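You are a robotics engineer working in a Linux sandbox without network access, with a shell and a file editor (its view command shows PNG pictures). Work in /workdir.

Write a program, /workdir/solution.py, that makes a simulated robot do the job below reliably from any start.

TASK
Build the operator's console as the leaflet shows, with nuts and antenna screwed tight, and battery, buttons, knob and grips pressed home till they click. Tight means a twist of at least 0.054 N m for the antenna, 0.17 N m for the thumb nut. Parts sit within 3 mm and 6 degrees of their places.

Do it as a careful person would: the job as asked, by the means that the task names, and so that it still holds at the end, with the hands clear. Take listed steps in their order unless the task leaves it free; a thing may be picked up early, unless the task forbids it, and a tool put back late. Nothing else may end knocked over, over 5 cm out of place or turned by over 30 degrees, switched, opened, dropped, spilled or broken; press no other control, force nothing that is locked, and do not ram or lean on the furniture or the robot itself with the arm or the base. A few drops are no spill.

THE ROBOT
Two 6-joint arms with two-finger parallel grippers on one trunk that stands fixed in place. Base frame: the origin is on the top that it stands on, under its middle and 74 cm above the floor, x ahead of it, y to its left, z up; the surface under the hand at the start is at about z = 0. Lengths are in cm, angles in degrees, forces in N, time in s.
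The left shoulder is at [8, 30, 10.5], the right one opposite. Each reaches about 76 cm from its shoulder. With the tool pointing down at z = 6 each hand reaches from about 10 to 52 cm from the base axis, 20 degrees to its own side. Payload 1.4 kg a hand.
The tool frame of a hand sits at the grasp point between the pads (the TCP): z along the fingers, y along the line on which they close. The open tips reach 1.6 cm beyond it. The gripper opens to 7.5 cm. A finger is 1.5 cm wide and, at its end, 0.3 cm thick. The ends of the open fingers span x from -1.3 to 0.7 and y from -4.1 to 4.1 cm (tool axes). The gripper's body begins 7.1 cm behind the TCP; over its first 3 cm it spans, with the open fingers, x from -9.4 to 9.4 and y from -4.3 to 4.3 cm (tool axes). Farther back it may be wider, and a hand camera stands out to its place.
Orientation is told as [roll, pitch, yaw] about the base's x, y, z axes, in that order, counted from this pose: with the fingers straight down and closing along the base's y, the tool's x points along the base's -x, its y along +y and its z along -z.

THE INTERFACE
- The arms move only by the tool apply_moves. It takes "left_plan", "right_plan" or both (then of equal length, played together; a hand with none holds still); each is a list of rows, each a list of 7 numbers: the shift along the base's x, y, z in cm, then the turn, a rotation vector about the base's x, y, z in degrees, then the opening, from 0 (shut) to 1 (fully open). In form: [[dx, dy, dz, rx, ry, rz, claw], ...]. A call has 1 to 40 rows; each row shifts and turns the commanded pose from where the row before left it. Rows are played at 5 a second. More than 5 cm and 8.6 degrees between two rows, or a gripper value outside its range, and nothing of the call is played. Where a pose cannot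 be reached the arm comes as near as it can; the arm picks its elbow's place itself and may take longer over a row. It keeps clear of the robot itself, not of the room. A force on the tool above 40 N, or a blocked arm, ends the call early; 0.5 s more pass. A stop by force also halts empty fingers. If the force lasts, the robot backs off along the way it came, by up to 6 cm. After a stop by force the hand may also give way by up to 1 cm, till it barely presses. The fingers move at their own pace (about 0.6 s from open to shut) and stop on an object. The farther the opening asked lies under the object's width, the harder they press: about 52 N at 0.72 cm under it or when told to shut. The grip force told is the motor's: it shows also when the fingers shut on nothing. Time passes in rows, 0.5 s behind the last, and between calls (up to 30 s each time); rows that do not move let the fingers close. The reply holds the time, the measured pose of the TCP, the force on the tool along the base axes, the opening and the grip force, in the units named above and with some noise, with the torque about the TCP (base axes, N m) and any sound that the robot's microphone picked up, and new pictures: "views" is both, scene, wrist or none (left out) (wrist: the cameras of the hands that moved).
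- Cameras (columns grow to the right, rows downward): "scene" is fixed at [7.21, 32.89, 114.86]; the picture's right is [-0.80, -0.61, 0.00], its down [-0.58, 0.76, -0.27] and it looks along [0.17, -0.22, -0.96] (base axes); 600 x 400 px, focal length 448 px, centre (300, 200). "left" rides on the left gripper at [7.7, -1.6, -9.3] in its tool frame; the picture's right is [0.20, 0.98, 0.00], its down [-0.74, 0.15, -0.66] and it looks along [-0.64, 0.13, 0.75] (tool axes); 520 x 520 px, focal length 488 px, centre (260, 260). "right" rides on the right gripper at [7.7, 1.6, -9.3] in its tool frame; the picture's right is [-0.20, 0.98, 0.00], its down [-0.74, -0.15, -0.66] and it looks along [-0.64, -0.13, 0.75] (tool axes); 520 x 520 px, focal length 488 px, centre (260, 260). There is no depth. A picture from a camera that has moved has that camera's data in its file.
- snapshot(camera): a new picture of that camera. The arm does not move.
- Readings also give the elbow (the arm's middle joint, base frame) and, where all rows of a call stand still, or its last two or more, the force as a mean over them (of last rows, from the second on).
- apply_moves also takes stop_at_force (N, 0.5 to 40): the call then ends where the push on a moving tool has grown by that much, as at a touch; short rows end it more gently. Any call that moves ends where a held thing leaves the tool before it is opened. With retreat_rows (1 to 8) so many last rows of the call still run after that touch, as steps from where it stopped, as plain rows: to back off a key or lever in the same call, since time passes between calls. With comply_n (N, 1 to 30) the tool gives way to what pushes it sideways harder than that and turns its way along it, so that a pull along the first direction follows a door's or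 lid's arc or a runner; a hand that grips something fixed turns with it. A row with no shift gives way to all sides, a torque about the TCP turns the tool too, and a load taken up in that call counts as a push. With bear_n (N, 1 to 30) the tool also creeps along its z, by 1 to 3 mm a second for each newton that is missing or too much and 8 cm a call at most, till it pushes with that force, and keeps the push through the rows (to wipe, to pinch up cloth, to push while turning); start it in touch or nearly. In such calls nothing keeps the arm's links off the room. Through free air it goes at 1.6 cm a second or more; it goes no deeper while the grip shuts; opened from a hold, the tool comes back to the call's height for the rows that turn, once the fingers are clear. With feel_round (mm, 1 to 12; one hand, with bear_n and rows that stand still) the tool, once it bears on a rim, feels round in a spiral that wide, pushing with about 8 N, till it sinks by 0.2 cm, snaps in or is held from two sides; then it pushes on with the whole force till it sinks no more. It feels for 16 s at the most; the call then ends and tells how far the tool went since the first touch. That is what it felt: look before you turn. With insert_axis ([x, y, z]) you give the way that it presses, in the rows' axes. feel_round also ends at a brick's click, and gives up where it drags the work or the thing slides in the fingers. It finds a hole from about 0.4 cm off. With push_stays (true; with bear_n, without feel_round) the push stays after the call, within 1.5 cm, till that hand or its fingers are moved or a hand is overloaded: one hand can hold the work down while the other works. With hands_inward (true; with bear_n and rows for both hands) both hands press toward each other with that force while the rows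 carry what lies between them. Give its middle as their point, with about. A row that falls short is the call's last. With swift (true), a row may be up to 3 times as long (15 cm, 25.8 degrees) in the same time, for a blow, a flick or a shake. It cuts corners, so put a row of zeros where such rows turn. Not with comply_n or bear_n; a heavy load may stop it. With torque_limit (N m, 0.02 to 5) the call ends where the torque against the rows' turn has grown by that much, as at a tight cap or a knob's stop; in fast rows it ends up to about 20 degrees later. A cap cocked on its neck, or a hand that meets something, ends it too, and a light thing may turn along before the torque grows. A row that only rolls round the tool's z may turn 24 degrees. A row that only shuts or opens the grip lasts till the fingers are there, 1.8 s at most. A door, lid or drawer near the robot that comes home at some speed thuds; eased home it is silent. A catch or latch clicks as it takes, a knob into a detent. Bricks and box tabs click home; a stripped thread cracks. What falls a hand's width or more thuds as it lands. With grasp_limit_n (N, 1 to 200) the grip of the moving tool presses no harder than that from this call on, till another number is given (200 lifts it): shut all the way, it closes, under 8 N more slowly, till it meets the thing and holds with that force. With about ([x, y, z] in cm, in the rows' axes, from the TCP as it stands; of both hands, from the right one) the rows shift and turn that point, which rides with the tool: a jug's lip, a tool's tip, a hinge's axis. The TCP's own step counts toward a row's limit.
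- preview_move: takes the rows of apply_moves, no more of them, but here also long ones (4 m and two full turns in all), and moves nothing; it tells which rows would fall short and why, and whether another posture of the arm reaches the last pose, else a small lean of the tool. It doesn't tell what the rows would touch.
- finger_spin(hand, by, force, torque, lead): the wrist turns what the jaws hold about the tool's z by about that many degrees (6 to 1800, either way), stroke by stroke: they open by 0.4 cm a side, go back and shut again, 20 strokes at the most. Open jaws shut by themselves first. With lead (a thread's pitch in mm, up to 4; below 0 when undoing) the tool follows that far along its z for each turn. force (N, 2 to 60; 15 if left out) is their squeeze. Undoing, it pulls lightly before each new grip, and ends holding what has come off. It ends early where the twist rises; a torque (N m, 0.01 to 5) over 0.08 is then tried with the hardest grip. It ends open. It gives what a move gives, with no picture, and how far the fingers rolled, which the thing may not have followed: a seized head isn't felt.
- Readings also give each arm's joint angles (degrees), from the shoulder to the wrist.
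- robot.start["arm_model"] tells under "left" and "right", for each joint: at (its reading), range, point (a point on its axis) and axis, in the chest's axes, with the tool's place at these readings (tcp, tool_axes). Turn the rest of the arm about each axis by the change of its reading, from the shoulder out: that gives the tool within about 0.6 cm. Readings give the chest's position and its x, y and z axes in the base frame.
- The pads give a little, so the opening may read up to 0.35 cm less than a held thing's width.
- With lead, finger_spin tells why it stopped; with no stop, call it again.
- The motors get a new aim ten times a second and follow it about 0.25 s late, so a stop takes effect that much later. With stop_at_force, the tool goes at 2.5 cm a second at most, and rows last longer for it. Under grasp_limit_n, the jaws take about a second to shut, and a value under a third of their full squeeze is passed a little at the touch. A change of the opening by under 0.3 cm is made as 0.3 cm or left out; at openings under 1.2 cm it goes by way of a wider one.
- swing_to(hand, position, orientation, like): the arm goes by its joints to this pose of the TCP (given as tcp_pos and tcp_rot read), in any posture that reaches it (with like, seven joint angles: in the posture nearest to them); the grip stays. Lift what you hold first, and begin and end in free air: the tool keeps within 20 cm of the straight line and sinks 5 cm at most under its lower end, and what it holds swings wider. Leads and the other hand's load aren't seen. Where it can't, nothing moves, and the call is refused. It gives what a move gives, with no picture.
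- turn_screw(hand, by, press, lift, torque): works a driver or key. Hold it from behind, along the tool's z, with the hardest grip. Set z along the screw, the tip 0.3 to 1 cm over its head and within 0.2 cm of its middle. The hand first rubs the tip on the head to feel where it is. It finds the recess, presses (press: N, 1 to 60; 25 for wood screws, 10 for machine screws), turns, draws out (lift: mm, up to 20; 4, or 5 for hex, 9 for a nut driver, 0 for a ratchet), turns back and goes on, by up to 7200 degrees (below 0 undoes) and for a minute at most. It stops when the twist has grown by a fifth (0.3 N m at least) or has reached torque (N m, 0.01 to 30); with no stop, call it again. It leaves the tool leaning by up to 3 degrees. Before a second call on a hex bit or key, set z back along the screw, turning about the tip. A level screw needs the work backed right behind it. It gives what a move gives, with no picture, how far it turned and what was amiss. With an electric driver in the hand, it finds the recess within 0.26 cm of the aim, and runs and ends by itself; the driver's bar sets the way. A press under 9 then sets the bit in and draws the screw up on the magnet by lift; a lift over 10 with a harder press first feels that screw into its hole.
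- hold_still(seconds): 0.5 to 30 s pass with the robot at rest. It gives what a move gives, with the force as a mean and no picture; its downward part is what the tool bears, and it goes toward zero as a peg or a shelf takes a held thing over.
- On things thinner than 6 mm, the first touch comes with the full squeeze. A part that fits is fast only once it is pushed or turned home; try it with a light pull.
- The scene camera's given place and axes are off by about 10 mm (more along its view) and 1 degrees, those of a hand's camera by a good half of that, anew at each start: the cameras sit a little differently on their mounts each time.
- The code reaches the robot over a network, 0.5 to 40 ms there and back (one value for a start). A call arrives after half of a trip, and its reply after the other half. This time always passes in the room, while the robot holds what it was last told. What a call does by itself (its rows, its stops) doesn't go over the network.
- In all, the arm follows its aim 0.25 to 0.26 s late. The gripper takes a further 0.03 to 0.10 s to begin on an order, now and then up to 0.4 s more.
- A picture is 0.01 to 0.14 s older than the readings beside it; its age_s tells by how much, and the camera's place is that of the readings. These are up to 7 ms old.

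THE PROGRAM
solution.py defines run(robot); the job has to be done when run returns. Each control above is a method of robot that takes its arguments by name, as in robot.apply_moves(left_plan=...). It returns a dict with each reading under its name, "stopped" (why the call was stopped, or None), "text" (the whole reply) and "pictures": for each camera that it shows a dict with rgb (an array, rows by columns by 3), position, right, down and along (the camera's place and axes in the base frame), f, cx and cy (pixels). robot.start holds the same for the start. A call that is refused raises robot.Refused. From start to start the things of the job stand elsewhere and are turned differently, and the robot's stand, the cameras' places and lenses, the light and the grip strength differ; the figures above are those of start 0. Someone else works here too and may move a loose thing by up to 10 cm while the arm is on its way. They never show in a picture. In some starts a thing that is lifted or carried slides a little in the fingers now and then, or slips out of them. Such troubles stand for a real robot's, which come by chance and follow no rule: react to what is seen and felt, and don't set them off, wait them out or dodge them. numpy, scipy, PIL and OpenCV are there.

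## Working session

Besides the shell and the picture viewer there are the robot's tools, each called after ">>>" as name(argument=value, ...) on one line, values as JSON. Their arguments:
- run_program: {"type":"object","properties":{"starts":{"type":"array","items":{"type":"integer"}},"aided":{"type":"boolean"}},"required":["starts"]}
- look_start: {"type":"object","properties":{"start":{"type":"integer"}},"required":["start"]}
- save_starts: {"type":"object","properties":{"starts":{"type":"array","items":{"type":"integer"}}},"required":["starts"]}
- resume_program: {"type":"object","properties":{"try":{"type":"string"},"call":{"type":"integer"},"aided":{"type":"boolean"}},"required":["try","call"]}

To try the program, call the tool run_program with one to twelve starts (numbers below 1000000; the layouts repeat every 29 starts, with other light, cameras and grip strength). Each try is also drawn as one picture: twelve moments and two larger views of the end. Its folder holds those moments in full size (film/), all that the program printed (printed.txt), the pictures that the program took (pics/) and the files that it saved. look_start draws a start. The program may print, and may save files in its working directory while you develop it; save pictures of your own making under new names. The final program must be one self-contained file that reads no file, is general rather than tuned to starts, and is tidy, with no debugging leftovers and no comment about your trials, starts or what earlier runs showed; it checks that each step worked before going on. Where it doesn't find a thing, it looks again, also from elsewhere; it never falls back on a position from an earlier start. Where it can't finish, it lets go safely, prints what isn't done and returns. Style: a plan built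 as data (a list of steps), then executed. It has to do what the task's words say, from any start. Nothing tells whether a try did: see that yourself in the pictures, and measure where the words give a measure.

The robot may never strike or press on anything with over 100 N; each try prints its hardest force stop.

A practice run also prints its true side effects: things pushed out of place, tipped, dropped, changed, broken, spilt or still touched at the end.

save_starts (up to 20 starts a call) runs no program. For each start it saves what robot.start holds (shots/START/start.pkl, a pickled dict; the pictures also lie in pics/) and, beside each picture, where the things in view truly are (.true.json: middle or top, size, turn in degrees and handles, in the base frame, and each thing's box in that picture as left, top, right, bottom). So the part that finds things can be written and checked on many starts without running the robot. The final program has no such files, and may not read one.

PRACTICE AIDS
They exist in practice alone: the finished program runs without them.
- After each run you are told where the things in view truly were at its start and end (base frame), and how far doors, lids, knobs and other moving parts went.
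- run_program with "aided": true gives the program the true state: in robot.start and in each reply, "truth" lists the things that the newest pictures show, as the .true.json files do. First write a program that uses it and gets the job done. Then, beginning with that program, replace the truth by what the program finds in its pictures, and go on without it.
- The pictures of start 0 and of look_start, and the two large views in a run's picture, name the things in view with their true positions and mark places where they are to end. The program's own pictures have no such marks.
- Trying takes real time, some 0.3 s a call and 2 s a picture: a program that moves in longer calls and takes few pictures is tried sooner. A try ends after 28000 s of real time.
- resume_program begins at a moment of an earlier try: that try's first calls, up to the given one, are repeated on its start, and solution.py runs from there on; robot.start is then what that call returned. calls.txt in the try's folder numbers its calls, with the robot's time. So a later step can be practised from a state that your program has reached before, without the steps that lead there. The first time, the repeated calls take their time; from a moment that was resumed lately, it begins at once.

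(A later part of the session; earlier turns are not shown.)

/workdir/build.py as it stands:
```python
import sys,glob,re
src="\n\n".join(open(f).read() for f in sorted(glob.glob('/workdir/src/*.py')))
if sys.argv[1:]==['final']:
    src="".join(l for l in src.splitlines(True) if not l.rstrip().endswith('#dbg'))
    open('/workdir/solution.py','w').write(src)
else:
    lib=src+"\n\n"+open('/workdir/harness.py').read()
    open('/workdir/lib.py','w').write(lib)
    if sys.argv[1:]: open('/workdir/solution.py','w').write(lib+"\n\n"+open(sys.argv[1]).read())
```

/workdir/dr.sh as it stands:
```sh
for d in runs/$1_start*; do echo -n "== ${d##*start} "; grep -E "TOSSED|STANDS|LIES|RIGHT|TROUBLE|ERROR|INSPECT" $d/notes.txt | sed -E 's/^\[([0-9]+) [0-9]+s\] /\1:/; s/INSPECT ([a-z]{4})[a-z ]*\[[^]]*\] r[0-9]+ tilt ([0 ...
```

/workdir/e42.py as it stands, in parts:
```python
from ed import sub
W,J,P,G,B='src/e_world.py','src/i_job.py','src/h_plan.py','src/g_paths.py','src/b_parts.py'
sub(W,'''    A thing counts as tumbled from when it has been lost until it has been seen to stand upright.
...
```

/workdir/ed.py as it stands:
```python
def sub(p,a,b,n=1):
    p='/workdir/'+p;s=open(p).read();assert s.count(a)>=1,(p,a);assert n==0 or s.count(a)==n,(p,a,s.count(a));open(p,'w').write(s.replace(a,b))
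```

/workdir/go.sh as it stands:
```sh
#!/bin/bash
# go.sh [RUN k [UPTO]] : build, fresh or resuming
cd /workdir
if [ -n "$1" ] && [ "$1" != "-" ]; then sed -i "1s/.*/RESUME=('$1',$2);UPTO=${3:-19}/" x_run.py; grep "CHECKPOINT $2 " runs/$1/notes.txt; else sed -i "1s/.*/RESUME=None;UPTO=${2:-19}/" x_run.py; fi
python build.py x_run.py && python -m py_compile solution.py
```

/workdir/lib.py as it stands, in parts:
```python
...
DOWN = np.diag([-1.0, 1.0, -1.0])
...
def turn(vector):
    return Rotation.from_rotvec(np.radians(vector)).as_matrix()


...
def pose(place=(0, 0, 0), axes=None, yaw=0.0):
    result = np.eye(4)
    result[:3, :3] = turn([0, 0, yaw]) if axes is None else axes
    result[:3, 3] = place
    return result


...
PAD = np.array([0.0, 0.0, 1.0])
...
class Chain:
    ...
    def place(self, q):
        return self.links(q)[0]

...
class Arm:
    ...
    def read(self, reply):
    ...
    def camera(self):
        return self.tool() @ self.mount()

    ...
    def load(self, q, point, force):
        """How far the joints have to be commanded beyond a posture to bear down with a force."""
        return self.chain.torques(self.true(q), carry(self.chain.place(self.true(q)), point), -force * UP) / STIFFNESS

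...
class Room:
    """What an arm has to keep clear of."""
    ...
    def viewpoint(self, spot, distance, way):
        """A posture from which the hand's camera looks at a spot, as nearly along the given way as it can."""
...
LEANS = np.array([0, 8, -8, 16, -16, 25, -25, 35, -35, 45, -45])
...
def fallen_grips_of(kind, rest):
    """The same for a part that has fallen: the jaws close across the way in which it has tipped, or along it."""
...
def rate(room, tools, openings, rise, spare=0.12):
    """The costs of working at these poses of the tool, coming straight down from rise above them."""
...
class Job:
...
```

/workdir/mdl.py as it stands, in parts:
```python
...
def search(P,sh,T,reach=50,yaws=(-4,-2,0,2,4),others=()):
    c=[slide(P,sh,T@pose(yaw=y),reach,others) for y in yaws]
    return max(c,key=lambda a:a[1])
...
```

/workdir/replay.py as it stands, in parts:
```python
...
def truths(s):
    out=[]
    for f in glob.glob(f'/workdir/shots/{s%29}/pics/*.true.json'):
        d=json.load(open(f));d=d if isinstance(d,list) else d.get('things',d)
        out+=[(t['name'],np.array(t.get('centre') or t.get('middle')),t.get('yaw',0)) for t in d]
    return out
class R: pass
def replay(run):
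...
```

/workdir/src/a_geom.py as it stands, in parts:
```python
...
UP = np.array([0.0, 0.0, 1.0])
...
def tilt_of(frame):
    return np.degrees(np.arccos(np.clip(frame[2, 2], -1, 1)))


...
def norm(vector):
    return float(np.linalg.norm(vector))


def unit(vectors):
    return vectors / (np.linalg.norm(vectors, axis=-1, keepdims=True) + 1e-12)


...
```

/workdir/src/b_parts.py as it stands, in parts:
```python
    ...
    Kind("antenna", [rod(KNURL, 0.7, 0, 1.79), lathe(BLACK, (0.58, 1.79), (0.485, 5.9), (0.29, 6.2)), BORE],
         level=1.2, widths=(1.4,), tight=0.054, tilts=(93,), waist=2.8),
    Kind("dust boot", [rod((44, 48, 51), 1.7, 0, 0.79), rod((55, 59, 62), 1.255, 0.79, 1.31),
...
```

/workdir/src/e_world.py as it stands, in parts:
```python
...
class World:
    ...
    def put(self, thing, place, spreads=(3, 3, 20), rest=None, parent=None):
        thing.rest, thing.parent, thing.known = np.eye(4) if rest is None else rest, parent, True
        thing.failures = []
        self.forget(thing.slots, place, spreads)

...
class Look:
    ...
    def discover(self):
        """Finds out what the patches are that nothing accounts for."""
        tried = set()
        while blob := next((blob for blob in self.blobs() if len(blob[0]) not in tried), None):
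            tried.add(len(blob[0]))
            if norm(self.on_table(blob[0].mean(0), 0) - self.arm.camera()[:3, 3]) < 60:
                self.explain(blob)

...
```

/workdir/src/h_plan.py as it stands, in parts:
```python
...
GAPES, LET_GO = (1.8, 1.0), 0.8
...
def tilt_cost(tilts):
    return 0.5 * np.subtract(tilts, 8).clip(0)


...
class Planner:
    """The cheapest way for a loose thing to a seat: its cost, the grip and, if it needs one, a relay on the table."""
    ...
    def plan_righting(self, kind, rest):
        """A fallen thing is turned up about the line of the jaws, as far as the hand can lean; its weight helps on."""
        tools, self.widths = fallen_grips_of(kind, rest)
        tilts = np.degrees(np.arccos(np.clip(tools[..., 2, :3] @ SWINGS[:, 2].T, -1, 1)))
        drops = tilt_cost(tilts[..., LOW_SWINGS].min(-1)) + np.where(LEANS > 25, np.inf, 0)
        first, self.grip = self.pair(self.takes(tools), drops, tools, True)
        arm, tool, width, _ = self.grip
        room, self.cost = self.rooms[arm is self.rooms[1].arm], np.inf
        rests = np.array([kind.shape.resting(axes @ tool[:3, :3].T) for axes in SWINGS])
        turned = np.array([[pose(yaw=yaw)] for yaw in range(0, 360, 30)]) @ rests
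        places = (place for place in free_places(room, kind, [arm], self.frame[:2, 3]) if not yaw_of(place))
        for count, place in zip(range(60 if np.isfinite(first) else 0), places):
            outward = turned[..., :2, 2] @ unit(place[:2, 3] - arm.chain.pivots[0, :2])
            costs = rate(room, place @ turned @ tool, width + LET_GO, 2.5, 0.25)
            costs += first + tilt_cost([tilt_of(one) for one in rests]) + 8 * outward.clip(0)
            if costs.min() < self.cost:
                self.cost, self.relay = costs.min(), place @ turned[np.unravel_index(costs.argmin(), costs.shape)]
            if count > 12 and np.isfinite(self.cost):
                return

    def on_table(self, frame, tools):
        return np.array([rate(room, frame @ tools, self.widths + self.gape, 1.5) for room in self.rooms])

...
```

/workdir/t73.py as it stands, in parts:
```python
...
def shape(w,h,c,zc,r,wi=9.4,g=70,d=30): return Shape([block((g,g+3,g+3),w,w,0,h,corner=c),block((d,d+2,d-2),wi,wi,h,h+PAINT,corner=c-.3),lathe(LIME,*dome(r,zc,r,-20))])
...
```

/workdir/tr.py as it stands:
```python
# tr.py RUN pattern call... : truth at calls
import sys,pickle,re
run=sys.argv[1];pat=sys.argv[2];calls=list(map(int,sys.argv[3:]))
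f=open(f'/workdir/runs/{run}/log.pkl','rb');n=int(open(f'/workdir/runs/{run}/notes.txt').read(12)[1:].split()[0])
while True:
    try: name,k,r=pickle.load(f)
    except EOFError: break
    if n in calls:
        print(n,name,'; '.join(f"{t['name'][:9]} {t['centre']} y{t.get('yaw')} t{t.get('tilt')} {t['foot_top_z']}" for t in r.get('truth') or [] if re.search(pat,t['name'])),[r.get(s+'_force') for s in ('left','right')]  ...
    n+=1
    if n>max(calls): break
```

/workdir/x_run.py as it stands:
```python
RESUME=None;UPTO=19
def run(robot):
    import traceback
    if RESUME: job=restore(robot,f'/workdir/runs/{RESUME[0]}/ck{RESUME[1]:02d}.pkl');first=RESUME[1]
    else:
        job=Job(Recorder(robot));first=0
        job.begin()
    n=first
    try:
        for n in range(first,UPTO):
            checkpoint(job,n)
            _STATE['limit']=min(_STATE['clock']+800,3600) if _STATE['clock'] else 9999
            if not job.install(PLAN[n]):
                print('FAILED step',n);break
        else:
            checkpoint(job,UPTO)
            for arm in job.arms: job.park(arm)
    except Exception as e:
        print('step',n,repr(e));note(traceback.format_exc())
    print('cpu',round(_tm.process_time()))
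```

```bash
cd /workdir; cat src/f_hand.py
```

```text
NOTCH = 6.0


class Trouble(Exception):
    """Something did not go as planned; the step is taken up again from what is seen."""


class Unreachable(Trouble):
    """The robot has not gone all the way, to keep clear of itself."""


class Astray(Trouble):
    """The camera of this arm has not seen the console where it should be."""


class Arm:
    """One arm. Postures are angles of its links, as they would read without the play of the gears."""

    def __init__(self, robot, world, name):
        self.robot, self.world, self.name = robot, world, name
        self.side = 1 if name == "left" else -1
        self.chain = Chain(robot.start["arm_model"][name], np.array(robot.start["chest position"]))
        self.slots = np.arange(len(ARM_DOUBT)) + (name == "right") * len(ARM_DOUBT)
        self.gains, self.mounted = [(0.87, 0.94, 1.03)], False
        self.pinching = self.held = self.hold = self.width = self.felt = self.link = None
        self.lag, self.claw, self.clicked, self.oriented = np.zeros((2, 6)), 1.0, False, False
        self.read(robot.start)
        self.aim, self.sent = self.q.copy(), self.chain.place(self.q)

    def read(self, reply):
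        axes = Rotation.from_euler("xyz", reply[self.name + "_tcp_rot"], degrees=True).as_matrix() @ DOWN
        angles = np.array(reply[self.name + "_joint angles"])[JOINTS]
        self.q = self.chain.solve(pose(reply[self.name + "_tcp_pos"], axes), angles)[0]
        self.link = self.q if self.link is None else np.clip(self.link, self.q - PLAY, self.q + PLAY)
        self.opening, self.reply = reply[self.name + "_opening"], reply
        self.clicked |= any(sound in str(reply.get("heard")) for sound in ("snap", "click"))
        return reply

    def error(self, q):
        state = self.world.state[self.slots]
        return state[OFFSETS] + state[SLACK] + SAG * self.chain.weight(q)

    def true(self, q):
        return q + self.error(q)

    def stand(self):
        return nudge(self.world.state[self.slots[STAND]])

    def mount(self):
        return MOUNTS[self.name] @ nudge(self.world.state[self.slots[MOUNT]])

    def tool(self, q=None):
        return self.stand() @ self.chain.place(self.true(self.link if q is None else q))

    def camera(self):
        return self.tool() @ self.mount()

    def grip(self):
        """The pose of what the hand holds, in the tool's frame."""
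        return self.mount() @ pose(self.felt) @ self.hold

    def posture(self, goal, near=None):
        """The postures that bring the tool to the goals, and how far they stay from the joints' limits."""
        goal = inv(self.stand()) @ goal
        if near is None:
            away = goal[..., :2, 3] - self.chain.pivots[0, :2]
            near = np.tile([0.0, 15, 85, 65, 90, 0], away.shape[:-1] + (1,))
            near[..., 0] = -self.side * np.degrees(np.arctan2(away[..., 1], away[..., 0]))
            near[..., 5] = wrap(self.side * np.degrees(np.arctan2(-goal[..., 0, 1], goal[..., 1, 1])) + near[..., 0])
        q, miss = self.chain.solve(goal, near)
        q = wrap(q - self.error(q))
        return q, np.where(miss < 0.02, self.chain.margin(q), -10)

    def play(self, aims, **options):
        """Commands these joint angles, one for each row or more where they lie too far apart."""
        ends = np.array([self.aim, *aims, *[aims[-1]] * ("views" in options)])
        counts = np.ceil(1.08 * strides(self.chain.place(ends))).clip(1).astype(int)
        aims = np.vstack([ends[:1], *(np.linspace(a, b, count + 1)[1:] for a, b, count in zip(ends, ends[1:], counts))])
        for first in range(1, len(aims), 40):
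            rows, sent = rows_of(self.sent, self.chain.place(aims[first:first + 40]), self.claw)
            reply = self.read(self.robot.apply_moves(**{self.name + "_plan": rows}, **options))
            self.aim, self.sent = aims[first + len(rows) - 1], sent
            if reply["stopped"]:
                self.swing(self.q)
                raise Trouble(reply["stopped"])
            if "out of reach" in reply["text"]:
                note("STOPPED", [v for k, v in reply.items() if "out of reach" in k])  #dbg
                self.swing(aims[max(np.abs(aims - self.q).max(1).argmin() - 2, 0)])
                raise Unreachable("the arm cannot get there")
        return reply

    def lead(self, q, way):
        """How far the command has to lead a link that is to move this way."""
        return way * (self.chain.drag(q) + PLAY + np.where(way > 0, self.lag[0], self.lag[1]))

    def move(self, path, pace=0.8, free=True, **options):
        """Moves through postures at a share of full speed, easing in and out so that the soft joints do not swing."""
        path = np.array([self.link, *path])
        fine = np.vstack([path[:1], *(np.linspace(a, b, 9)[1:] for a, b in zip(path, path[1:]))])
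        lengths = np.maximum(strides(self.chain.place(fine)), np.abs(np.diff(fine[:, :3], axis=0)).max(1) / 9)
        marks = np.r_[0, np.cumsum(lengths + 1e-6)]
        speeds = np.convolve(np.ones(int(np.ceil(marks[-1] / pace))), np.ones(4 if free else 2))
        rows = np.array([np.interp(marks[-1] * speeds.cumsum() / speeds.sum(), marks, joint) for joint in fine.T]).T
        return self.follow(rows, free, **options)

    def follow(self, rows, free=True, **options):
        """Plays one posture a row. Joints that are to stay are left to their friction."""
        lifts = [self.load(row, PAD, -self.held.kind.weight if self.held else 0) for row in rows]
        aims, link, turned, offset, way = [], self.link, self.link, self.aim - self.link - lifts[0], np.zeros(6)
        for row in rows:
            moving = np.abs(row - link) > 0.06
            turned = np.where(moving & (np.sign(row - link) != way), link, turned)
            way, link = np.where(moving, np.sign(row - link), way), np.where(moving, row, link)
            aims.append(row + np.where(way == 0, 0.7 * offset, self.lead(row, way)))
        self.link = turned
        reply = self.play(np.add(aims, lifts), **options)
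        if free and np.abs(link - self.link).max() > 3:
            note("DRIFT", link - self.link)  #dbg
            reply = self.swing(self.aim)
            if np.abs(link - self.link).max() > 5:
                self.swing(self.q)
                raise Unreachable("the arm does not follow")
        late = way * (link - self.link) * (np.abs(link - turned) > 0.45)
        note("    late", late, "way", way.astype(int))  #dbg
        if free:
            self.lag = np.clip(self.lag + 0.25 * np.clip(late, -0.6, 0.6) * [way > 0, way < 0], -0.8, 0.8)
        return reply

    def height(self, point, q=None):
        return carry(self.tool(q), point)[2]

    def level(self):
        """The height of the held part's underside."""
        return self.height(self.grip()[:3, 3])

    def ascent(self, q, point):
        """The joints' turns that raise a point of the tool by a centimetre: the shoulder's alone, unless it is near."""
        motions = self.chain.motions(self.true(q), point)
        share = np.clip((0.85 + unit(motions[1, :3])[2]) / 0.15, 0, 1)
        way = -(1 - share) * np.eye(6)[1] / norm(motions[1, :3]) + share * np.linalg.solve(motions.T, np.eye(6)[2])
        return way / (way @ motions[:, 2])

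    def lowered(self, q, point, height):
        """The posture in which a point of the tool has been brought to this height."""
        for _ in range(4):
            q = q + np.clip(height - self.height(point, q), -3, 3) * self.ascent(q, point)
        return q

    def miss(self, goal, point, lever):
        """By how much, across and in yaw at the end of a lever, lowering the shoulder would miss the goal."""
        tool = self.tool(self.lowered(self.link, point, carry(goal, point)[2]))
        yaw = turn_of(goal[:3, :3] @ tool[:3, :3].T)[2]
        return np.r_[(carry(goal, point) - carry(tool, point))[:2], np.radians(yaw) * lever]

    def trim(self, goal, point, lever, tolerance):
        """Takes out a small miss with the wrist. A joint cannot creep, so for a short step it backs off first."""
        joints = [3, 4, 5] if lever else [3, 4]
        for _ in range(4):
            miss = self.miss(goal, point, lever)
            note("   trim", miss * 10)  #dbg
            if norm(miss) < tolerance:
                return
            motions = self.chain.motions(self.true(self.link), point)
            motions -= motions[:, 2:3] * (self.ascent(self.link, point) @ motions)
            effects = (motions[joints][:, [0, 1, 5]] * [1, 1, np.radians(lever)]).T
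            step = np.zeros(6)
            step[joints] = np.linalg.lstsq(effects, miss, rcond=0.03)[0].clip(-3, 3)
            sizes = np.abs(step[joints]) * np.linalg.norm(effects, axis=0)
            step[joints] *= sizes >= min(0.55 * tolerance, sizes.max())
            run = np.sign(step) * np.maximum(np.abs(step), 0.8)
            self.follow([self.link + step - share * run for share in (1, 1, 0.5, 0.15, 0)])

    def load(self, q, point, force):
        """How far the joints have to be commanded beyond a posture to bear down with a force."""
        return self.chain.torques(self.true(q), carry(self.chain.place(self.true(q)), point), -force * UP) / STIFFNESS

    def sink(self, point, height, force=0.0, **options):
        """Brings a point of the tool to a height with the shoulder alone, ready to bear on what it meets."""
        landing = self.lowered(self.link, point, height)
        landing[1] += self.load(landing, point, force)[1]
        count = int(abs(self.height(point) - self.height(point, landing)) / 0.3) + 2
        return self.follow(np.linspace(self.link, landing, count + 1)[1:], not force, **options)

    def settle(self, point, height, **options):
        """Lowers a point of the tool to a height in free air, again where the shoulder stuck or overshot."""
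        aim = height
        for tries in (4, 3, 2, 1, 0):
            reply = self.sink(point, aim, **options)
            error = self.height(point) - height
            note("   settle", error)  #dbg
            if abs(error) < (0.18 if tries else 0.4):
                return reply
            aim = np.clip(aim - 0.6 * error, height - 0.6, height + 0.6)
            if error < 0:
                self.sink(point, height + 1)
        raise Trouble("the hand does not get down")

    def push(self, depth, force, upright=False):
        """Takes the held part straight down by depth, setting it upright if asked, and bears on it ever harder."""
        part = pose(-depth * UP) @ self.tool() @ self.grip()
        q = self.posture((pose(part[:3, 3], yaw=yaw_of(part)) if upright else part) @ inv(self.grip()), self.link)[0]
        load = self.load(q, self.grip()[:3, 3], force)
        load += np.clip(q - self.link + load, -1, 1) * self.chain.drag(q)
        if depth > 0.5:
            self.follow(np.linspace(self.link, q, int(depth / 0.35) + 3)[1:], False)
        return self.play(np.linspace(self.aim, q + load, int(force / 6) + 3)[1:])

    def wiggle(self, lever):
        """Rubs the held part round in growing circles, bearing on as before; tells whether it has dropped in.

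        A long part swings about its two ends in turn, which lie at the length of lever from its middle.
        """
        centre, start, phases = self.aim, self.tool() @ self.grip(), np.linspace(0, 2 * np.pi, 15)[1:]
        turns = np.linalg.inv(self.chain.motions(centre, self.grip()[:3, 3]))
        for count in range(11):
            x, y = (0.45 + 0.08 * count) * np.array([np.sin(phases), np.cos(phases)])
            yaws = (-1) ** count * np.degrees(y / lever) if lever > 4 else 0 * y
            self.play(centre + np.c_[np.c_[x, y] @ start[:2, :2].T, np.zeros((len(y), 3)), yaws] @ turns)
            shift = (self.tool() @ self.grip() - start)[:3, 3]
            note("   wiggle", count, shift)  #dbg
            if shift[2] < -0.25 or norm(shift[:2]) > 0.5:
                break
        self.play([centre])
        return shift[2] < -0.25

    def orbit(self, tool, axis, way):
        """The postures of a tool that turns one way about an upright axis, as far as it can."""
        yaws = way * np.arange(0, 241, NOTCH)
        near = self.link + self.side * np.outer(yaws, np.eye(6)[5])
        postures, margins = self.posture(np.array([pose(axis, yaw=yaw) @ pose(-axis) @ tool for yaw in yaws]), near)
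        usable = ((margins[1:] > 3) | (np.diff(margins) > 0)) & (np.abs(np.diff(postures, axis=0)).max(1) < 2 * NOTCH)
        return postures[:1 + np.append(usable, False).argmin()]

    def relax(self, **options):
        return self.play(np.linspace(self.aim, self.q, 4)[1:], **options)

    def swing(self, q):
        """Commands a posture outright, which makes the commanded pose known again after a stop."""
        frame = self.chain.place(q)
        angles = Rotation.from_matrix(frame[:3, :3] @ DOWN).as_euler("xyz", degrees=True)
        try:
            self.read(self.robot.swing_to(hand=self.name, position=frame[:3, 3].tolist(), orientation=angles.tolist(),
                                          like=np.insert(q, 2, 0).tolist()))
        except self.robot.Refused as refusal:
            note("REFUSED", refusal)  #dbg
            q = self.q
        self.aim, self.sent = q, self.chain.place(q)
        return {**self.reply, "pictures": {}}

    def spread(self, opening):
        self.claw, self.pinching = float(np.clip(opening / WIDEST, 0, 1)), None
        return self.play([self.aim], grasp_limit_n=200)

    def pinch(self, thing):
        self.claw, self.pinching = 0.0, thing
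        self.play([self.aim], grasp_limit_n=7 if thing.kind.soft else 200)
        if thing.kind.soft:
            self.play([self.aim] * 3)


def rows_of(frame, goals, claw):
    """The rows from a pose through the goals, in hundredths as the robot takes them, and the pose that they lead to."""
    rows = []
    for goal in goals:
        row = np.r_[goal[:3, 3] - frame[:3, 3], turn_of(goal[:3, :3] @ frame[:3, :3].T)].round(2) + 0.0
        frame = pose(frame[:3, 3] + row[:3], turn(row[3:]) @ frame[:3, :3])
        rows.append([*row.tolist(), float(min(claw, 1))])
    return rows, frame


def strides(frames):
    """The steps between poses, in units of the longest row."""
    shifts = np.linalg.norm(np.diff(frames[:, :3, 3], axis=0), axis=1)
    turns = np.degrees(np.arccos(np.clip(((frames[1:, :3, :3] * frames[:-1, :3, :3]).sum((1, 2)) - 1) / 2, -1, 1)))
    return np.maximum(shifts / 5, turns / 8.6)
```

```bash
cd /workdir; bash dr.sh 041 | cut -c1-420; grep -n "TOSSED\|TROUBLE\|GRIP\|FOUND\|INSPECT\|NO VIEW" runs/041_start17/notes.txt | cut -c1-170 | sed -n 18,60p; cat t78.py
```

```text
== 10 30:ball=0(60 60 55|64:39 42 55) 34:dust=0(68 62 63|180:28 28 28)
  TOSS radi 49:radi=0(74 72 96|90:16 13 13) 49:OK
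  TOSS dust 70:dust=0(65 73 87|180:31 27 36) 70:OK
  TOSS stop 89:stop=0(31 38 59|56:48 6 21) 92:OK
  TOSS ante 105:ante=93(20 44 55|0:3 1 0) 105:to35 122:ante=93(26 20 62|0:1 1 0) 122:to35 140:ante=93(62 46 16|0:3 0 9) 140:to18 156:ante=93(58 45 36|0:3 0 2) 156:to35 176:ante=93(22 11 57|0:1 2 0) 176:to35 195:ante=93(25 36 54|0:1 3 0) 195:to35 213:ante=93(28 42 65|0:1 1 1) 213:to27 214:ERROR RuntimeError('dev time limit') Traceback (most recent call l 
== 11 31:ball=0(53 61 46|64:51 45 43) 34:dust=0(42 66 38|180:40 29 35)
  TOSS ball 52:ball=64(28 39 52|96:22 61 34) 52:to1 70:ball=80(34 37 37|64:26 34 37) 70:to10 88:ball=0(64 50 51|64:39 60 46) 88:OK
  TOSS stop 103:stop=0(43 50 61|56:11 26 25) 103:OK
  TOSS ante 116:ante=93(20 36 18|0:3 2 0) 116:to23 131:ante=93(61 38 37|0:0 0 6) 131:to18 151:ante=93(14 13 53|0:1 1 0) 151:to35 169:ante=93(21 19 19|0:1 1 0) 169:to35 189:ante=93(24 16 51|0:1 1 0) 189:to35 210:ante=93(25 21 46|0:3 1 0) 210:to43 229:ERROR RuntimeError('dev time limit') Traceback (most recent call l 
== 12 27:INSPECT no views 27:ERROR Trouble('the ball grip cannot be made out') 31:dust=0(65 71 68|180:37 28 26)
  TOSS ante 45:ante=93(14 19 10|0:1 4 0) 45:to40 60:ante=93(63 51 36|0:0 0 6) 60:to18 77:ante=93(63 43 39|0:2 0 1) 77:to35 96:ante=93(65 36 38|0:2 0 1) 96:to35 115:ante=93(62 36 47|0:2 0 1) 115:to35 134:ante=93(61 37 42|0:2 0 1) 134:to27 142:ERROR RuntimeError('dev time limit') Traceback (most recent call l 
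== 13 31:ball=0(54 55 54|64:55 42 34) 34:dust=0(76 73 69|180:35 35 40)
  TOSS dust 52:dust=0(79 68 80|180:35 35 41) 55:OK
  TOSS ante 71:ante=93(33 43 48|0:4 0 0) 71:to23 89:ante=93(54 47 13|0:0 0 9) 89:to18 109:ante=93(55 40 40|0:2 0 1) 109:to43 126:ante=93(60 40 32|0:1 0 2) 126:to51 151:ante=93(57 43 29|0:1 0 2) 151:to43 168:ante=93(59 37 28|0:1 0 3) 168:to51 182:ERROR RuntimeError('dev time limit') Traceback (most recent call l 
== 14 29:ball=0(56 54 46|64:27 43 54) 32:dust=0(84 85 86|180:38 35 44)
  TOSS dust 56:dust=0(52 58 73|180:22 23 24) 56:OK
  TOSS ante 70:ante=93( 9 35 51|0:3 0 0) 70:to23 88:ante=93( 9 51 32|0:0 0 2) 88:to18 105:ante=93(11 29 33|0:1 1 0) 105:to35 162:ERROR RuntimeError('dev time limit') Traceback (most recent call l 
== 16 29:ball=0(56 61 53|64:39 41 53) 33:dust=0(65 82 98|180:32 34 45)
  TOSS batt 51:batt=180(34 67 73|180:34 67 73) 54:to110 72:batt=90(71 41 47|90:72 35 11) 72:to10 123:batt=0(84 64 63|180:27 21 27) 123:OK
  TOSS radi 141:radi=90(85 88 85|90:61 38 54) 144:to25 164:radi=0( 91 119 124|90:13 14 9) 164:OK 
== 17 29:ball=0(57 48 59|112:46 51 47) 29:INSPECT no views 29:ERROR Trouble('the dust boot cannot be made out')
  TOSS ball 52:ball=80(46 44 55|64:57 26 54) 52:to15 71:ball=0(52 50 50|64:54 45 38) 71:OK 84:TROUBLE stopped in row 14 (right hand): the held thing left the too
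  TOSS stop 144:TROUBLE the stop button is nowhere to be seen 167:ERROR RuntimeError('dev time limit') Traceback (most recent call l 
== 9 31:ball=0(44 53 53|64:44 45 43) 34:dust=0(61 62 51|180:30 33 35)
  TOSS dust 73:dust=0(37 67 43|180:27 31 28) 73:OK
  TOSS radi 89:radi=0(107 104 113|90:20 15 8) 89:OK 93:ERROR Trouble('the stop button is not where it was') 
  TOSS ante 109:ante=93(15 50 60|0:3 0 1) 109:to23 130:ante=93(14 19 62|0:0 1 0) 130:to27 146:ante=93(13 45 59|0:1 0 0) 146:to8 162:ante=0(39 35 46|93:0 0 2) 162:OK 
151:[18 64s]  FOUND ball grip [ 28.52 -55.29 -44.69] False
158:[19 67s]  FOUND ball in its dish [ 57.21 -52.16   1.94] False
162:[19 67s]  FOUND antenna [ 42.37 -53.34 -15.54] False
185:[23 84s]  FOUND dial knob [78.64 14.59 -1.22] False
214:[29 124s] INSPECT ball grip [   9.71    4.34 -125.57] r0 tilt 0 yaw -123 [57. 48. 59.] opp 161 r4 tilt 112 yaw 15 [46. 51. 47.] opp 77 r2 tilt 80 yaw 72 [39. 52. 48.]
219:[29 124s] NO VIEW [12.67 23.9   0.  ]
220:[29 124s] NO VIEW [12.67 23.9   0.  ]
221:[29 124s] NO VIEW [12.67 23.9   0.  ]
222:[29 124s] INSPECT no views
254:[45 150s] GRIP ball grip right opening 2.46 pad in part [0.12 0.01 0.89] off [  0.01   0.12   0.06   0.1    0.01 -90.15]
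257:[48 157s] TOSSED ball grip [ 33. -48.]
262:[49 163s]  FOUND ball grip [ 35.92 -45.04 157.23] False
284:[52 186s] INSPECT ball grip [ 35.69 -45.18 158.5 ] r2 tilt 80 yaw 157 [46. 44. 55.] opp 58 r1 tilt 64 yaw 159 [57. 26. 54.] opp 91 r3 tilt 96 yaw 155 [21. 49. 44.] op
324:[62 207s] GRIP ball grip right opening 2.48 pad in part [ 0.03 -0.01  1.44] off [ 0.05  0.01 -0.    0.07  0.07  0.44]
337:[68 220s]  FOUND ball grip [  28.85  -44.41 -144.6 ] False
362:[71 241s] INSPECT ball grip [  28.8   -44.39 -178.98] r0 tilt 0 yaw -179 [52. 50. 50.] opp 149 r1 tilt 64 yaw -15 [54. 45. 38.] opp 127 r2 tilt 80 yaw -1 [46. 35. 44.
407:[82 262s] GRIP stop button right opening 3.02 pad in part [0.   0.01 1.18] off [-0.01 -0.01  0.12 -0.46  0.37 29.74]
410:[84 269s] TROUBLE stopped in row 14 (right hand): the held thing left the tool; the commanded pose is now the measured one
412:[87 274s] TOSSED stop button [19.  8.]
419:[89 283s]  FOUND dial knob [31.09  9.88  8.59] [78.61 14.75 -6.74]
437:[91 289s]  FOUND dust boot [  12.75   23.92 -143.67] False
591:[113 361s] NO VIEW [17. 27.  0.]
797:[144 465s] TROUBLE the stop button is nowhere to be seen
exec(open('/workdir/replay.py').read())
cases=pickle.load(open('/workdir/tmp/cases.pkl','rb'))
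Room.permits=lambda s,t,o:True
for s in map(int,sys.argv[1:]):
    r=R();r.start=pickle.load(open(f'/workdir/shots/{s}/start.pkl','rb'));job=Job(r);w=job.world
    c=cases[s];w.put(w.case,c);job.wall=c[1]+58;w.put(w.things[1],(c[0]+24.5,c[1],-90))
    for n,p,y in truths(s):
        ts=[t for t in w.things if t.kind.name==n]
        if any(t.known and norm(w.state[t.slots[:2]]-p[:2])<1 for t in ts): continue
        t=next((t for t in ts if not t.known),None)
        if t: w.put(t,(*p[:2],y))
    out=[];t0=_tm.process_time();rng=np.random.default_rng(s)
    for t in w.things:
        if len(t.kind.rests)<2 or not t.known: continue
        keep=w.state[t.slots].copy()
        w.put(t,(*keep[:2],rng.uniform(0,360)),rest=t.kind.rests[rng.integers(1,len(t.kind.rests))]);t.tumbled=True
        P=Planner([job.room(a,t) for a in job.arms],t,None,None,1.8)
        lean=lambda T:np.degrees(np.arcsin(T[2,0]))
        out.append(f'{t.kind.name[:5]}({keep[0]:.0f},{keep[1]:.0f}):{tilt_of(t.rest):.0f}'+(f'>{tilt_of(P.relay):.0f} {P.grip.arm.name[0]}{-lean(P.frame@P.grip.tool):.0f}/{-lean(P.relay@P.grip.tool):.0f} c{P.cost:.0f}' if P.relay is not None else ' NONE'))
        w.put(t,keep);t.tumbled=False
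    print(s,' | '.join(out),f'{_tm.process_time()-t0:.0f}s',flush=True)
```

```bash
cd /workdir; ./go.sh - >/dev/null; cat > t81.py <<'E'
exec(open('/workdir/replay.py').read())
Room.permits=lambda s,t,o:True
r=R();r.start=pickle.load(open('/workdir/shots/0/start.pkl','rb'));job=Job(r);w=job.world
t=next(t for t in w.things if t.kind.name=='antenna');k=t.kind
room=job.room(job.arms[1],t);arm=room.arm
lean=lambda T:np.degrees(np.arcsin(T[2,0]))
for waist in (2.8,4.6):
  k.waist=waist;rest=k.rests[1]
  tools,widths=fallen_grips_of(k,rest)
  print('waist',waist)
  for d in (18,24,30,36,42):
    row=[]
    for yaw in range(0,181,30):
        fr=pose([8+d,-30,0],yaw=yaw)@rest
        c=rate(room,fr@tools,widths+1.8,1.5)[0]
        row.append('/'.join(f'{LEANS[np.isfinite(cc)].min():.0f}..{LEANS[np.isfinite(cc)].max():.0f}' if np.isfinite(cc).any() else '-' for cc in c))
    print(' pick d',d,' | '.join(row))
  L=np.arange(-70,71,5)
  for d in (18,24,30,36,42):
    row=[]
    for yaw in range(0,181,30):
        T=np.array([pose([8+d,-30,waist],turn([0,0,yaw])@turn([0,-l,0])@DOWN)@pose(-PAD) for l in L])
        c=rate(room,T,1.9,2.5,0.25)
        row.append(f'{L[np.isfinite(c)].min():.0f}..{L[np.isfinite(c)].max():.0f}' if np.isfinite(c).any() else '-')
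    print(' drop d',d,' | '.join(row))
E
cd scratch; NOTES=/dev/null python ../t81.py; sed -n 405,440p ../runs/041_start17/notes.txt | cut -c1-200; cd ..; python tr.py 041_start17 stop 82 84 87 89 91 100 144
```

```text
waist 2.8
 pick d 18 -35..45/- | -35..45/-35..-35 | -35..45/-35..8 | -35..35/-35..35 | -35..0/-35..45 | -/-35..45 | -/-35..45
 pick d 24 -25..45/- | -25..45/- | -35..45/-35..0 | -35..35/-35..35 | -35..0/-35..45 | -/-25..45 | -/-25..45
 pick d 30 -16..45/- | -16..45/- | -35..45/-35..0 | -35..45/-35..45 | -35..0/-35..45 | -/-16..45 | -/-16..45
 pick d 36 -8..45/- | -8..45/- | -25..45/-35..0 | -35..45/-35..45 | -35..0/-16..45 | -/-8..45 | -/-8..45
 pick d 42 0..45/- | 0..45/- | -8..45/-35..0 | -35..45/-35..45 | -35..-8/-8..45 | -/0..45 | -/0..45
 drop d 18 -25..50 | -30..50 | -40..50 | -45..35 | -45..5 | -45..-40 | -
 drop d 24 -20..50 | -20..50 | -35..50 | -45..40 | -45..0 | - | -
 drop d 30 -10..50 | -15..50 | -25..50 | -45..45 | -45..0 | - | -
 drop d 36 -5..50 | -5..50 | -15..50 | -45..45 | -45..-5 | - | -
 drop d 42 5..50 | 5..50 | 0..50 | -35..35 | -45..-5 | - | -
waist 4.6
 pick d 18 -35..45/- | -35..45/- | -35..45/-35..0 | -35..35/-35..25 | -35..8/-35..45 | -35..-35/-35..45 | -/-35..25
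 pick d 24 -25..45/- | -25..45/- | -35..45/-35..0 | -35..45/-35..35 | -35..8/-35..45 | -/-25..45 | -/-25..45
 pick d 30 -16..45/- | -16..45/- | -25..45/-35..-8 | -35..45/-35..35 | -35..8/-35..45 | -/-25..45 | -/-16..45
 pick d 36 -8..45/- | -8..45/- | -16..45/-35..-8 | -35..45/-35..45 | -35..0/-25..45 | -/-16..45 | -/-8..45
 pick d 42 8..45/- | 0..45/- | 0..45/-35..-8 | -35..45/-35..45 | -35..0/-8..45 | -/0..45 | -/0..45
 drop d 18 -20..50 | -25..60 | -35..60 | -55..35 | -55..5 | -55..-40 | -
 drop d 24 -15..60 | -20..60 | -30..60 | -55..40 | -55..0 | - | -
 drop d 30 -10..60 | -10..60 | -20..60 | -55..45 | -55..0 | - | -
 drop d 36 0..60 | -5..60 | -10..60 | -45..45 | -55..-5 | - | -
 drop d 42 5..60 | 5..60 | 5..60 | -25..25 | -55..-5 | - | -
[80 260s] LOOK right [ 18.17 -35.07   2.28] seen ['stop button', 'radio module', 'dust boot']
[82 262s]   track stop button 0.15 edges 0.75 like 0.48 surprise 1.65 share 0.98 bare 0.00 [-0.08 -0.09  0.09] True
[82 262s] GRIP stop button right opening 3.02 pad in part [0.   0.01 1.18] off [-0.01 -0.01  0.12 -0.46  0.37 29.74]
[82 262s] LOOK right [ 18.13 -35.07   2.18] seen ['stop button']
[83 268s] TEXT apply_moves ['stopped in row 14 (right hand): the held thing left the tool; the commanded pose is now the measured one']
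[84 269s] TROUBLE stopped in row 14 (right hand): the held thing left the tool; the commanded pose is now the measured one
[85 272s]     late [-0.31  0.15 -0.13  1.43 -0.   -0.07] way [ 1  1  1 -1  1  1]
[87 274s] TOSSED stop button [19.  8.]
[88 280s]     late [ 0.52  0.05 -0.15  0.42 -0.45 -0.38] way [-1 -1 -1  1  1  1]
[89 283s]     late [ 0.09  0.05  0.53 -0.26  0.6  -0.68] way [ 1  1  1 -1 -1  1]
[89 283s]   track case 0.00 edges 0.90 like 0.72 surprise 1.95 share 0.11 bare 0.00 [ 0.11 -0.02  0.05] True
[89 283s]   track joystick module 0.00 edges 0.92 like 0.58 surprise 1.54 share 0.50 bare 0.02 [ 0.08  0.05 -0.1 ] True
[89 283s]   track ball grip 0.00 edges 0.95 like 0.78 surprise 2.76 share 1.00 bare 0.00 [ 0.16 -0.15 -0.31] True
[89 283s]  blob 621 [31.47 10.24] [('dial knob', '0.69 0.98 0.75'), ('white button', '0.49 0.60 0.79'), ('dust boot', '0.14 0.51 0.68')]
[89 283s]  FOUND dial knob [31.09  9.88  8.59] [78.61 14.75 -6.74]
[89 283s]   track dial knob 0.00 edges 0.99 like 0.70 surprise 0.35 share 0.75 bare 0.38 [-0.05  0.01  0.14] True
[89 283s]  blob 248 [1.9 4.3] [('dust boot', '0.23 0.65 0.07'), ('dust boot', '0.19 0.77 0.10'), ('dust boot', '0.14 0.54 0.10')]
[89 283s] LOOK left [20.14  9.24 15.45] seen ['case', 'joystick module', 'ball grip', 'dial knob']
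[90 286s]     late [ 0.26 -0.28 -0.38 -0.36 -0.   -0.71] way [-1  1 -1 -1  1  1]
[90 286s]   track case 0.00 edges 0.90 like 0.79 surprise 3.23 share 0.26 bare 0.00 [-0.02  0.15  0.15] True
[90 286s]   track face panel 0.00 edges 0.96 like 0.70 surprise 0.99 share 0.27 bare 0.03 [ 0.04 -0.04  0.03] True
[90 286s]   track joystick module 0.00 edges 0.87 like 0.66 surprise 0.97 share 1.00 bare 0.08 [-0.01  0.02 -0.13] True
[90 286s]   track dial knob 0.00 edges 0.92 like 0.71 surprise 5.64 share 1.00 bare 0.03 [-0.    0.05  0.57] True
[90 286s]  blob 121 [30.11 25.57] [('blue button', '0.00 0.00 0.16')]
[90 286s] LOOK left [31.12  9.9  22.37] seen ['case', 'face panel', 'joystick module', 'dial knob']
[91 289s]     late [-0.56  0.12  0.25  0.7  -0.91 -0.81] way [ 1 -1  1  1  1  1]
[91 289s]   track case 0.00 edges 0.88 like 0.75 surprise 3.96 share 0.09 bare 0.00 [ 0.07 -0.14 -0.2 ] True
[91 289s]   track ball grip 0.00 edges 0.79 like 0.81 surprise 4.11 share 1.00 bare 0.00 [ 0.11  0.09 -0.25] True
[91 289s]   track dial knob 0.00 edges 0.94 like 0.68 surprise 3.48 share 0.62 bare 0.54 [-0.07 -0.02  0.02] True
[91 289s]  blob 14894 [-0.35  0.3 ] [('radio module', '0.07 0.20 1.00'), ('radio module', '0.06 0.18 1.00'), ('ball in its dish', '0.05 0.22 0.65')]
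[91 289s]  blob 5774 [ 7.36 24.62] [('ball in its dish', '0.21 0.46 0.30'), ('circuit board', '0.12 0.67 0.24'), ('joystick module', '0.11 0.25 0.96')]
[91 289s]  blob 2026 [12.73 24.1 ] [('dust boot', '0.76 0.88 1.00'), ('dust boot', '0.76 0.87 1.00'), ('dust boot', '0.75 0.87 1.00')]
[91 289s]  FOUND dust boot [  12.75   23.92 -143.67] False
[91 289s]   track dust boot 0.00 edges 0.88 like 0.87 surprise 0.60 share 1.00 bare 0.04 [0.03 0.04 0.18] True
[91 289s] LOOK left [13.23 13.02 22.52] seen ['case', 'ball grip', 'dial knob', 'dust boot']
[92 293s]     late [ 0.23  0.03 -0.05 -0.12  0.65 -0.  ] way [-1  1 -1 -1 -1  1]
82 snapshot  
84 swing_to  
87 apply_moves  
89 apply_moves  
91 apply_moves  
100 apply_moves  
144 apply_moves  
```

```bash
cd /workdir; ls runs/041_start17/ runs/041_start17/film | head -30; python - <<'E'
import pickle
exec(open('/workdir/replay.py').read())
for n,p,y in truths(17):
    if n in('dial knob','stop button','case','dust boot'): print(n,p)
E
sed -n 180,188p runs/041_start17/notes.txt | cut -c1-200; grep -n "stop" runs/041_start17/notes.txt | sed -n 12,60p | grep blob | cut -c1-170 | head -20; cat runs/041_start17/printed.txt | tail -5 | cut -c1-1500
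```

```text
runs/041_start17/:
calls.txt
film
film.png
log.pkl
looks
looks.pkl
notes.txt
pics
printed.txt
solution.py

runs/041_start17/film:
00_0s.png
01_29s.png
02_57s.png
03_79s.png
04_115s.png
05_148s.png
06_186s.png
07_234s.png
08_299s.png
09_356s.png
10_442s.png
11_544s.png
dust boot [13.1 23.8  1. ]
dust boot [ 16.4 -43.    1. ]
dust boot [13.1 23.8  1. ]
dust boot [ 16.4 -43.    1. ]
dust boot [13.1 23.8  1. ]
dust boot [ 16.4 -43.    1. ]
[22 79s]     late [ 0.22 -0.11 -0.01  0.34  0.25  0.29] way [ 1 -1  1  1  1 -1]
[23 84s]     late [ 0.08 -0.4  -0.53 -0.05  0.14  0.2 ] way [ 1  1 -1 -1 -1  1]
[23 84s]   track face panel 0.00 edges 0.90 like 0.76 surprise 2.23 share 0.64 bare 0.04 [-0.  -0.1 -0.1] True
[23 84s]  blob 3910 [64.96  7.07] [('radio module', '0.12 0.26 0.95'), ('radio module', '0.11 0.23 0.99'), ('radio module', '0.11 0.22 1.00')]
[23 84s]  blob 1530 [79.25 14.89] [('dial knob', '0.42 0.76 0.87'), ('white button', '0.28 0.53 0.56'), ('joystick module', '0.19 0.81 0.25')]
[23 84s]  FOUND dial knob [78.64 14.59 -1.22] False
[23 84s]   track dial knob 0.00 edges 0.71 like 0.55 surprise 0.02 share 0.87 bare 0.21 [-0.03  0.    0.02] True
[23 84s]  blob 357 [56.14  4.94] [('white button', '0.31 0.39 1.00')]
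[23 84s]  blob 311 [78.92 16.74] [('dust boot', '0.23 0.67 0.17'), ('white button', '0.00 0.00 0.19')]
cpu 115
```

View /workdir/runs/041_start17/film.png

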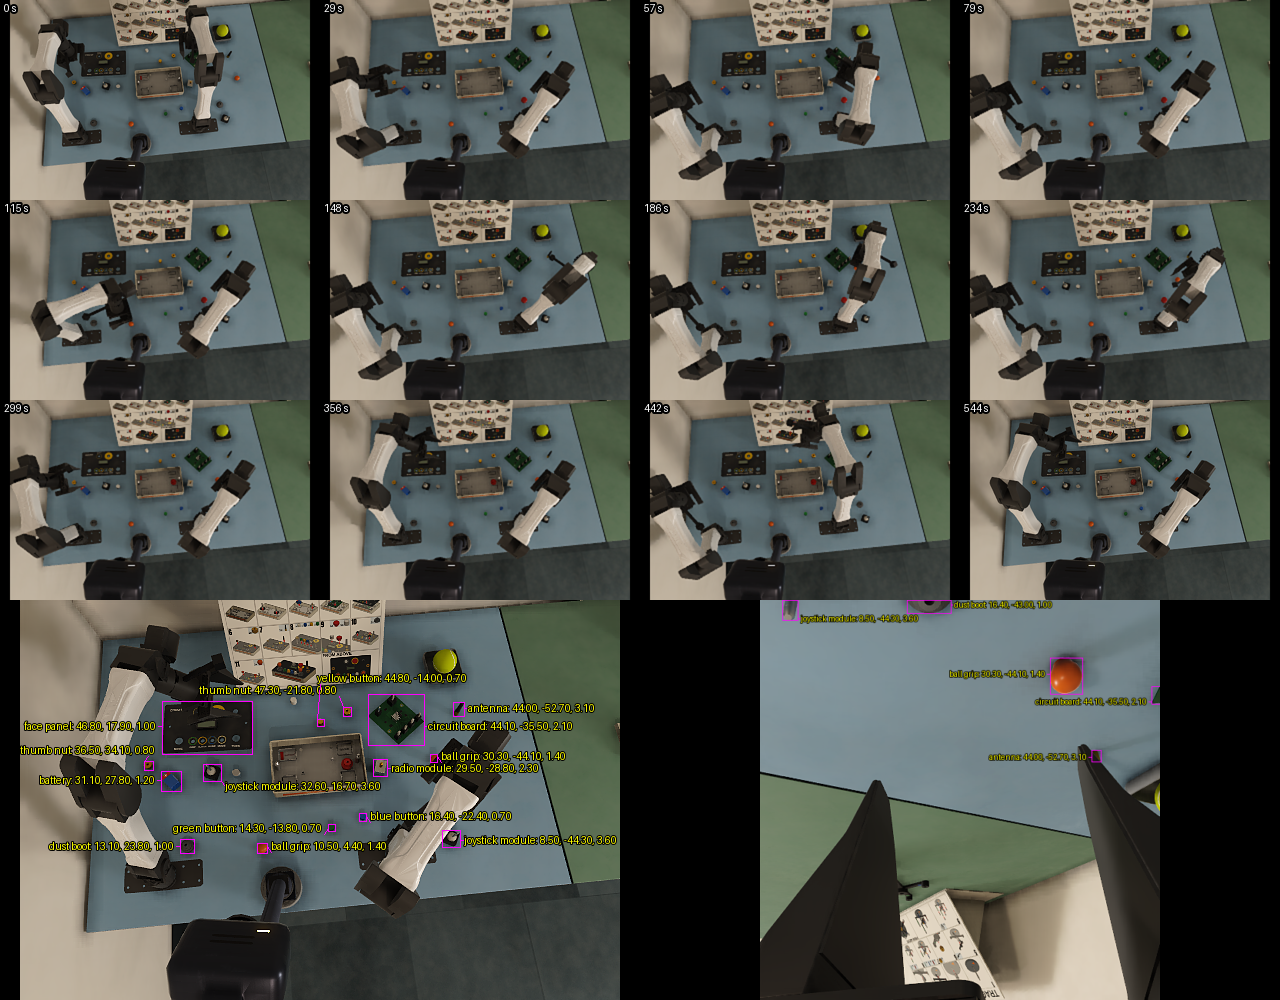

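```bash
cd /workdir; cat > t82.py <<'E'
import glob,pickle,re,numpy as np,os
for d in sorted(glob.glob('runs/*_start*')):
    if not os.path.exists(d+'/notes.txt'): continue
    L=open(d+'/notes.txt').read().split('\n');last=None;lastlook=None;gi=0
    for i,l in enumerate(L):
        if ' GRIP ' in l: last=l;gi=i
        if 'TROUBLE' in l and 'held thing left' in l and last:
            n=int(l[1:].split()[0]);g=int(last[1:].split()[0])
            nxt=next((x for x in L[i:i+60] if ' LOOK ' in x),'')
            prv=next((x for x in L[gi:i][::-1] if ' LOOK ' in x),'')
            print(d[5:],re.search(r'GRIP (.*) (left|right)',last).group(1),'calls after grip',n-g,re.search(r'row \d+',l).group(0),re.search(r'\[[^s]*\]',prv).group(0) if prv else '', re.search(r'\[[^s]*\]',nxt).group(0) if nxt else '')
E
python t82.py; grep -c " GRIP " runs/03[3-9]*/notes.txt runs/04*/notes.txt | awk -F: '{s+=$2} END{print s}'
```

```text
025_start0 dust boot calls after grip 2 row 1 [29.94 39.99  1.73] [35.03 43.8   4.46]
025_start0 dust boot calls after grip 17 row 1 [35.38 44.14  1.73] [35.38 44.17  8.21]
025_start0 dust boot calls after grip 2 row 1 [35.37 44.24  1.79] [35.14 43.93  4.36]
025_start0 dust boot calls after grip 37 row 1 [33.24 47.98  1.77] [33.45 48.15  8.46]
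025_start0 dust boot calls after grip 17 row 2 [27.21 16.3   9.35] [27.41 16.24 14.92]
028_start0 dust boot calls after grip 2 row 7 [ 23.97 -35.67   1.75] [ 27.56 -31.81  13.45]
030_start25 circuit board calls after grip 2 row 6 [ 42.87 -18.61   2.39] [ 41.23 -14.99  19.33]
036_start1 radio module calls after grip 2 row 14 [ 42.09 -12.23   2.84] [ 41.67 -12.69  15.67]
036_start25 radio module calls after grip 2 row 25 [ 42.88 -10.37   2.63] [ 32.98 -16.11   5.09]
036_start25 ball grip calls after grip 2 row 10 [ 39.11 -36.     2.4 ] [ 35.66 -15.55  15.8 ]
037_start21 battery calls after grip 2 row 7 [35.46 18.34  2.85] [34.72 16.98 16.77]
038_start21 battery calls after grip 2 row 6 [35.48 18.43  2.95] [34.74 17.08 17.15]
040_start5 dial knob calls after grip 2 row 13 [25.8  36.79  2.1 ] [15.   -4.61 14.84]
041_start17 stop button calls after grip 2 row 14 [ 18.13 -35.07   2.18] [20.14  9.24 15.45]
596
```

```bash
cd /workdir; python - <<'E'
from ed import sub
sub('b_parts.py','tight=0.054, tilts=(93,), waist=2.8)','tight=0.054, tilts=(93,), waist=4.6)')
sub('h_plan.py','''        turned = np.array([[pose(yaw=yaw)] for yaw in range(0, 360, 30)]) @ rests
''','''        turned = np.array([[pose(yaw=yaw)] for yaw in range(0, 360, 30)]) @ rests
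        left = np.array([tilt_of(one) for one in rests])
        falls = left > np.degrees(np.arctan2(min(kind.widths) / 2, kind.shape.middle[2]))
''')
sub('h_plan.py','''            outward = turned[..., :2, 2] @ unit(place[:2, 3] - arm.chain.pivots[0, :2])
            costs = rate(room, place @ turned @ tool, width + LET_GO, 2.5, 0.25)
            costs += first + tilt_cost([tilt_of(one) for one in rests]) + 8 * outward.clip(0)
''','''            outward = unit(turned[..., :2, 2]) @ unit(place[:2, 3] - arm.chain.pivots[0, :2])
            costs = rate(room, place @ turned @ tool, width + LET_GO, 2.5, 0.25)
            costs += first + tilt_cost(left) + 25 * falls * outward.clip(0)
''')
sub('h_plan.py','''        """A fallen thing is turned up about the line of the jaws, as far as the hand can lean; its weight helps on."""
''','''        """A fallen thing is turned up about the line of the jaws, as far as the hand can lean; its weight helps on.

        Where it will fall back, its top is not to point away from the arm: the hand could not lean to take it again.
        """
''')
sub('e_world.py','''            if norm(self.on_table(blob[0].mean(0), 0) - self.arm.camera()[:3, 3]) < 60:
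''','''            spot = self.on_table(blob[0].mean(0), 0)
            if norm(spot - self.arm.camera()[:3, 3]) < 60 and spot[0] < 66:
''')
E
grep -n "def unit" -A3 src/a_geom.py; cat > t83.py <<'E'
exec(open('/workdir/replay.py').read())
Room.permits=lambda s,t,o:True
r=R();r.start=pickle.load(open('/workdir/shots/0/start.pkl','rb'));job=Job(r);w=job.world
cases=pickle.load(open('/workdir/tmp/cases.pkl','rb'));c=cases[0];w.put(w.case,c);job.wall=c[1]+58;w.put(w.things[1],(c[0]+24.5,c[1],-90))
t=next(t for t in w.things if t.kind.name=='antenna');k=t.kind
rng=np.random.default_rng(1)
for n in range(14):
    p=[rng.uniform(15,48),rng.uniform(-50,-18),rng.uniform(0,360)];out=[]
    for _ in range(3):
        w.put(t,p,rest=k.rests[1]);t.tumbled=True
        P=Planner([job.room(a,t) for a in job.arms],t,None,None,1.8)
        if P.relay is None: out.append('none');break
        out.append(f'({p[0]:.0f},{p[1]:.0f},{p[2]:.0f})>{tilt_of(P.relay):.0f}')
        if tilt_of(P.relay)<10: break
        p=[*P.relay[:2,3],np.degrees(np.arctan2(P.relay[1,2],P.relay[0,2]))]
    print(*out)
print('views')
for spot in [(12.7,23.9),(13,-24),(9,5),(8,-14),(8,-44),(17,27),(12,38),(6,15),(14,-33),(50,-55)]:
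    print(spot,[[job.room(a).viewpoint(np.array([*spot,0.]),d,-UP) is not None for d in (22,26,30,36)] for a in job.arms])
E
./go.sh - >/dev/null; cd scratch; NOTES=/dev/null python ../t83.py
```

```text
77:def unit(vectors):
78-    return vectors / (np.linalg.norm(vectors, axis=-1, keepdims=True) + 1e-12)
79-
80-
(32,-20,52)>8
(46,-40,152)>23 (32,-43,60)>8
(42,-37,198)>23 (34,-41,60)>8
(16,-26,194)>78 (39,-33,90)>8
(26,-25,109)>8
(30,-46,145)>23 (30,-47,-120)>8
(22,-42,270)>8
(24,-34,353)>8
(47,-27,195)>23 (35,-27,90)>8
(24,-45,349)>8
(32,-46,224)>8
(41,-30,330)>27 (38,-37,60)>8
(16,-33,165)>69 (35,-33,90)>8
(17,-29,307)>8
views
(12.7, 23.9) [[False, False, False, False], [False, False, True, True]]
(13, -24) [[False, False, True, True], [False, False, False, False]]
(9, 5) [[False, True, True, True], [False, True, True, True]]
(8, -14) [[False, True, True, True], [False, True, True, False]]
(8, -44) [[False, False, False, False], [False, True, True, False]]
(17, 27) [[False, True, False, False], [False, False, False, True]]
(12, 38) [[False, False, False, False], [False, False, False, False]]
(6, 15) [[False, True, True, False], [False, True, True, True]]
(14, -33) [[False, False, False, False], [False, False, False, False]]
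(50, -55) [[False, False, False, False], [False, True, True, True]]Traceback (most recent call last):
  File "<stdin>", line 2, in <module>
  File "/workdir/ed.py", line 2, in sub
    p='/workdir/'+p;s=open(p).read();assert s.count(a)>=1,(p,a);assert n==0 or s.count(a)==n,(p,a,s.count(a));open(p,'w').write(s.replace(a,b))
                      ~~~~^^^
FileNotFoundError: [Errno 2] No such file or directory: '/workdir/b_parts.py'
```

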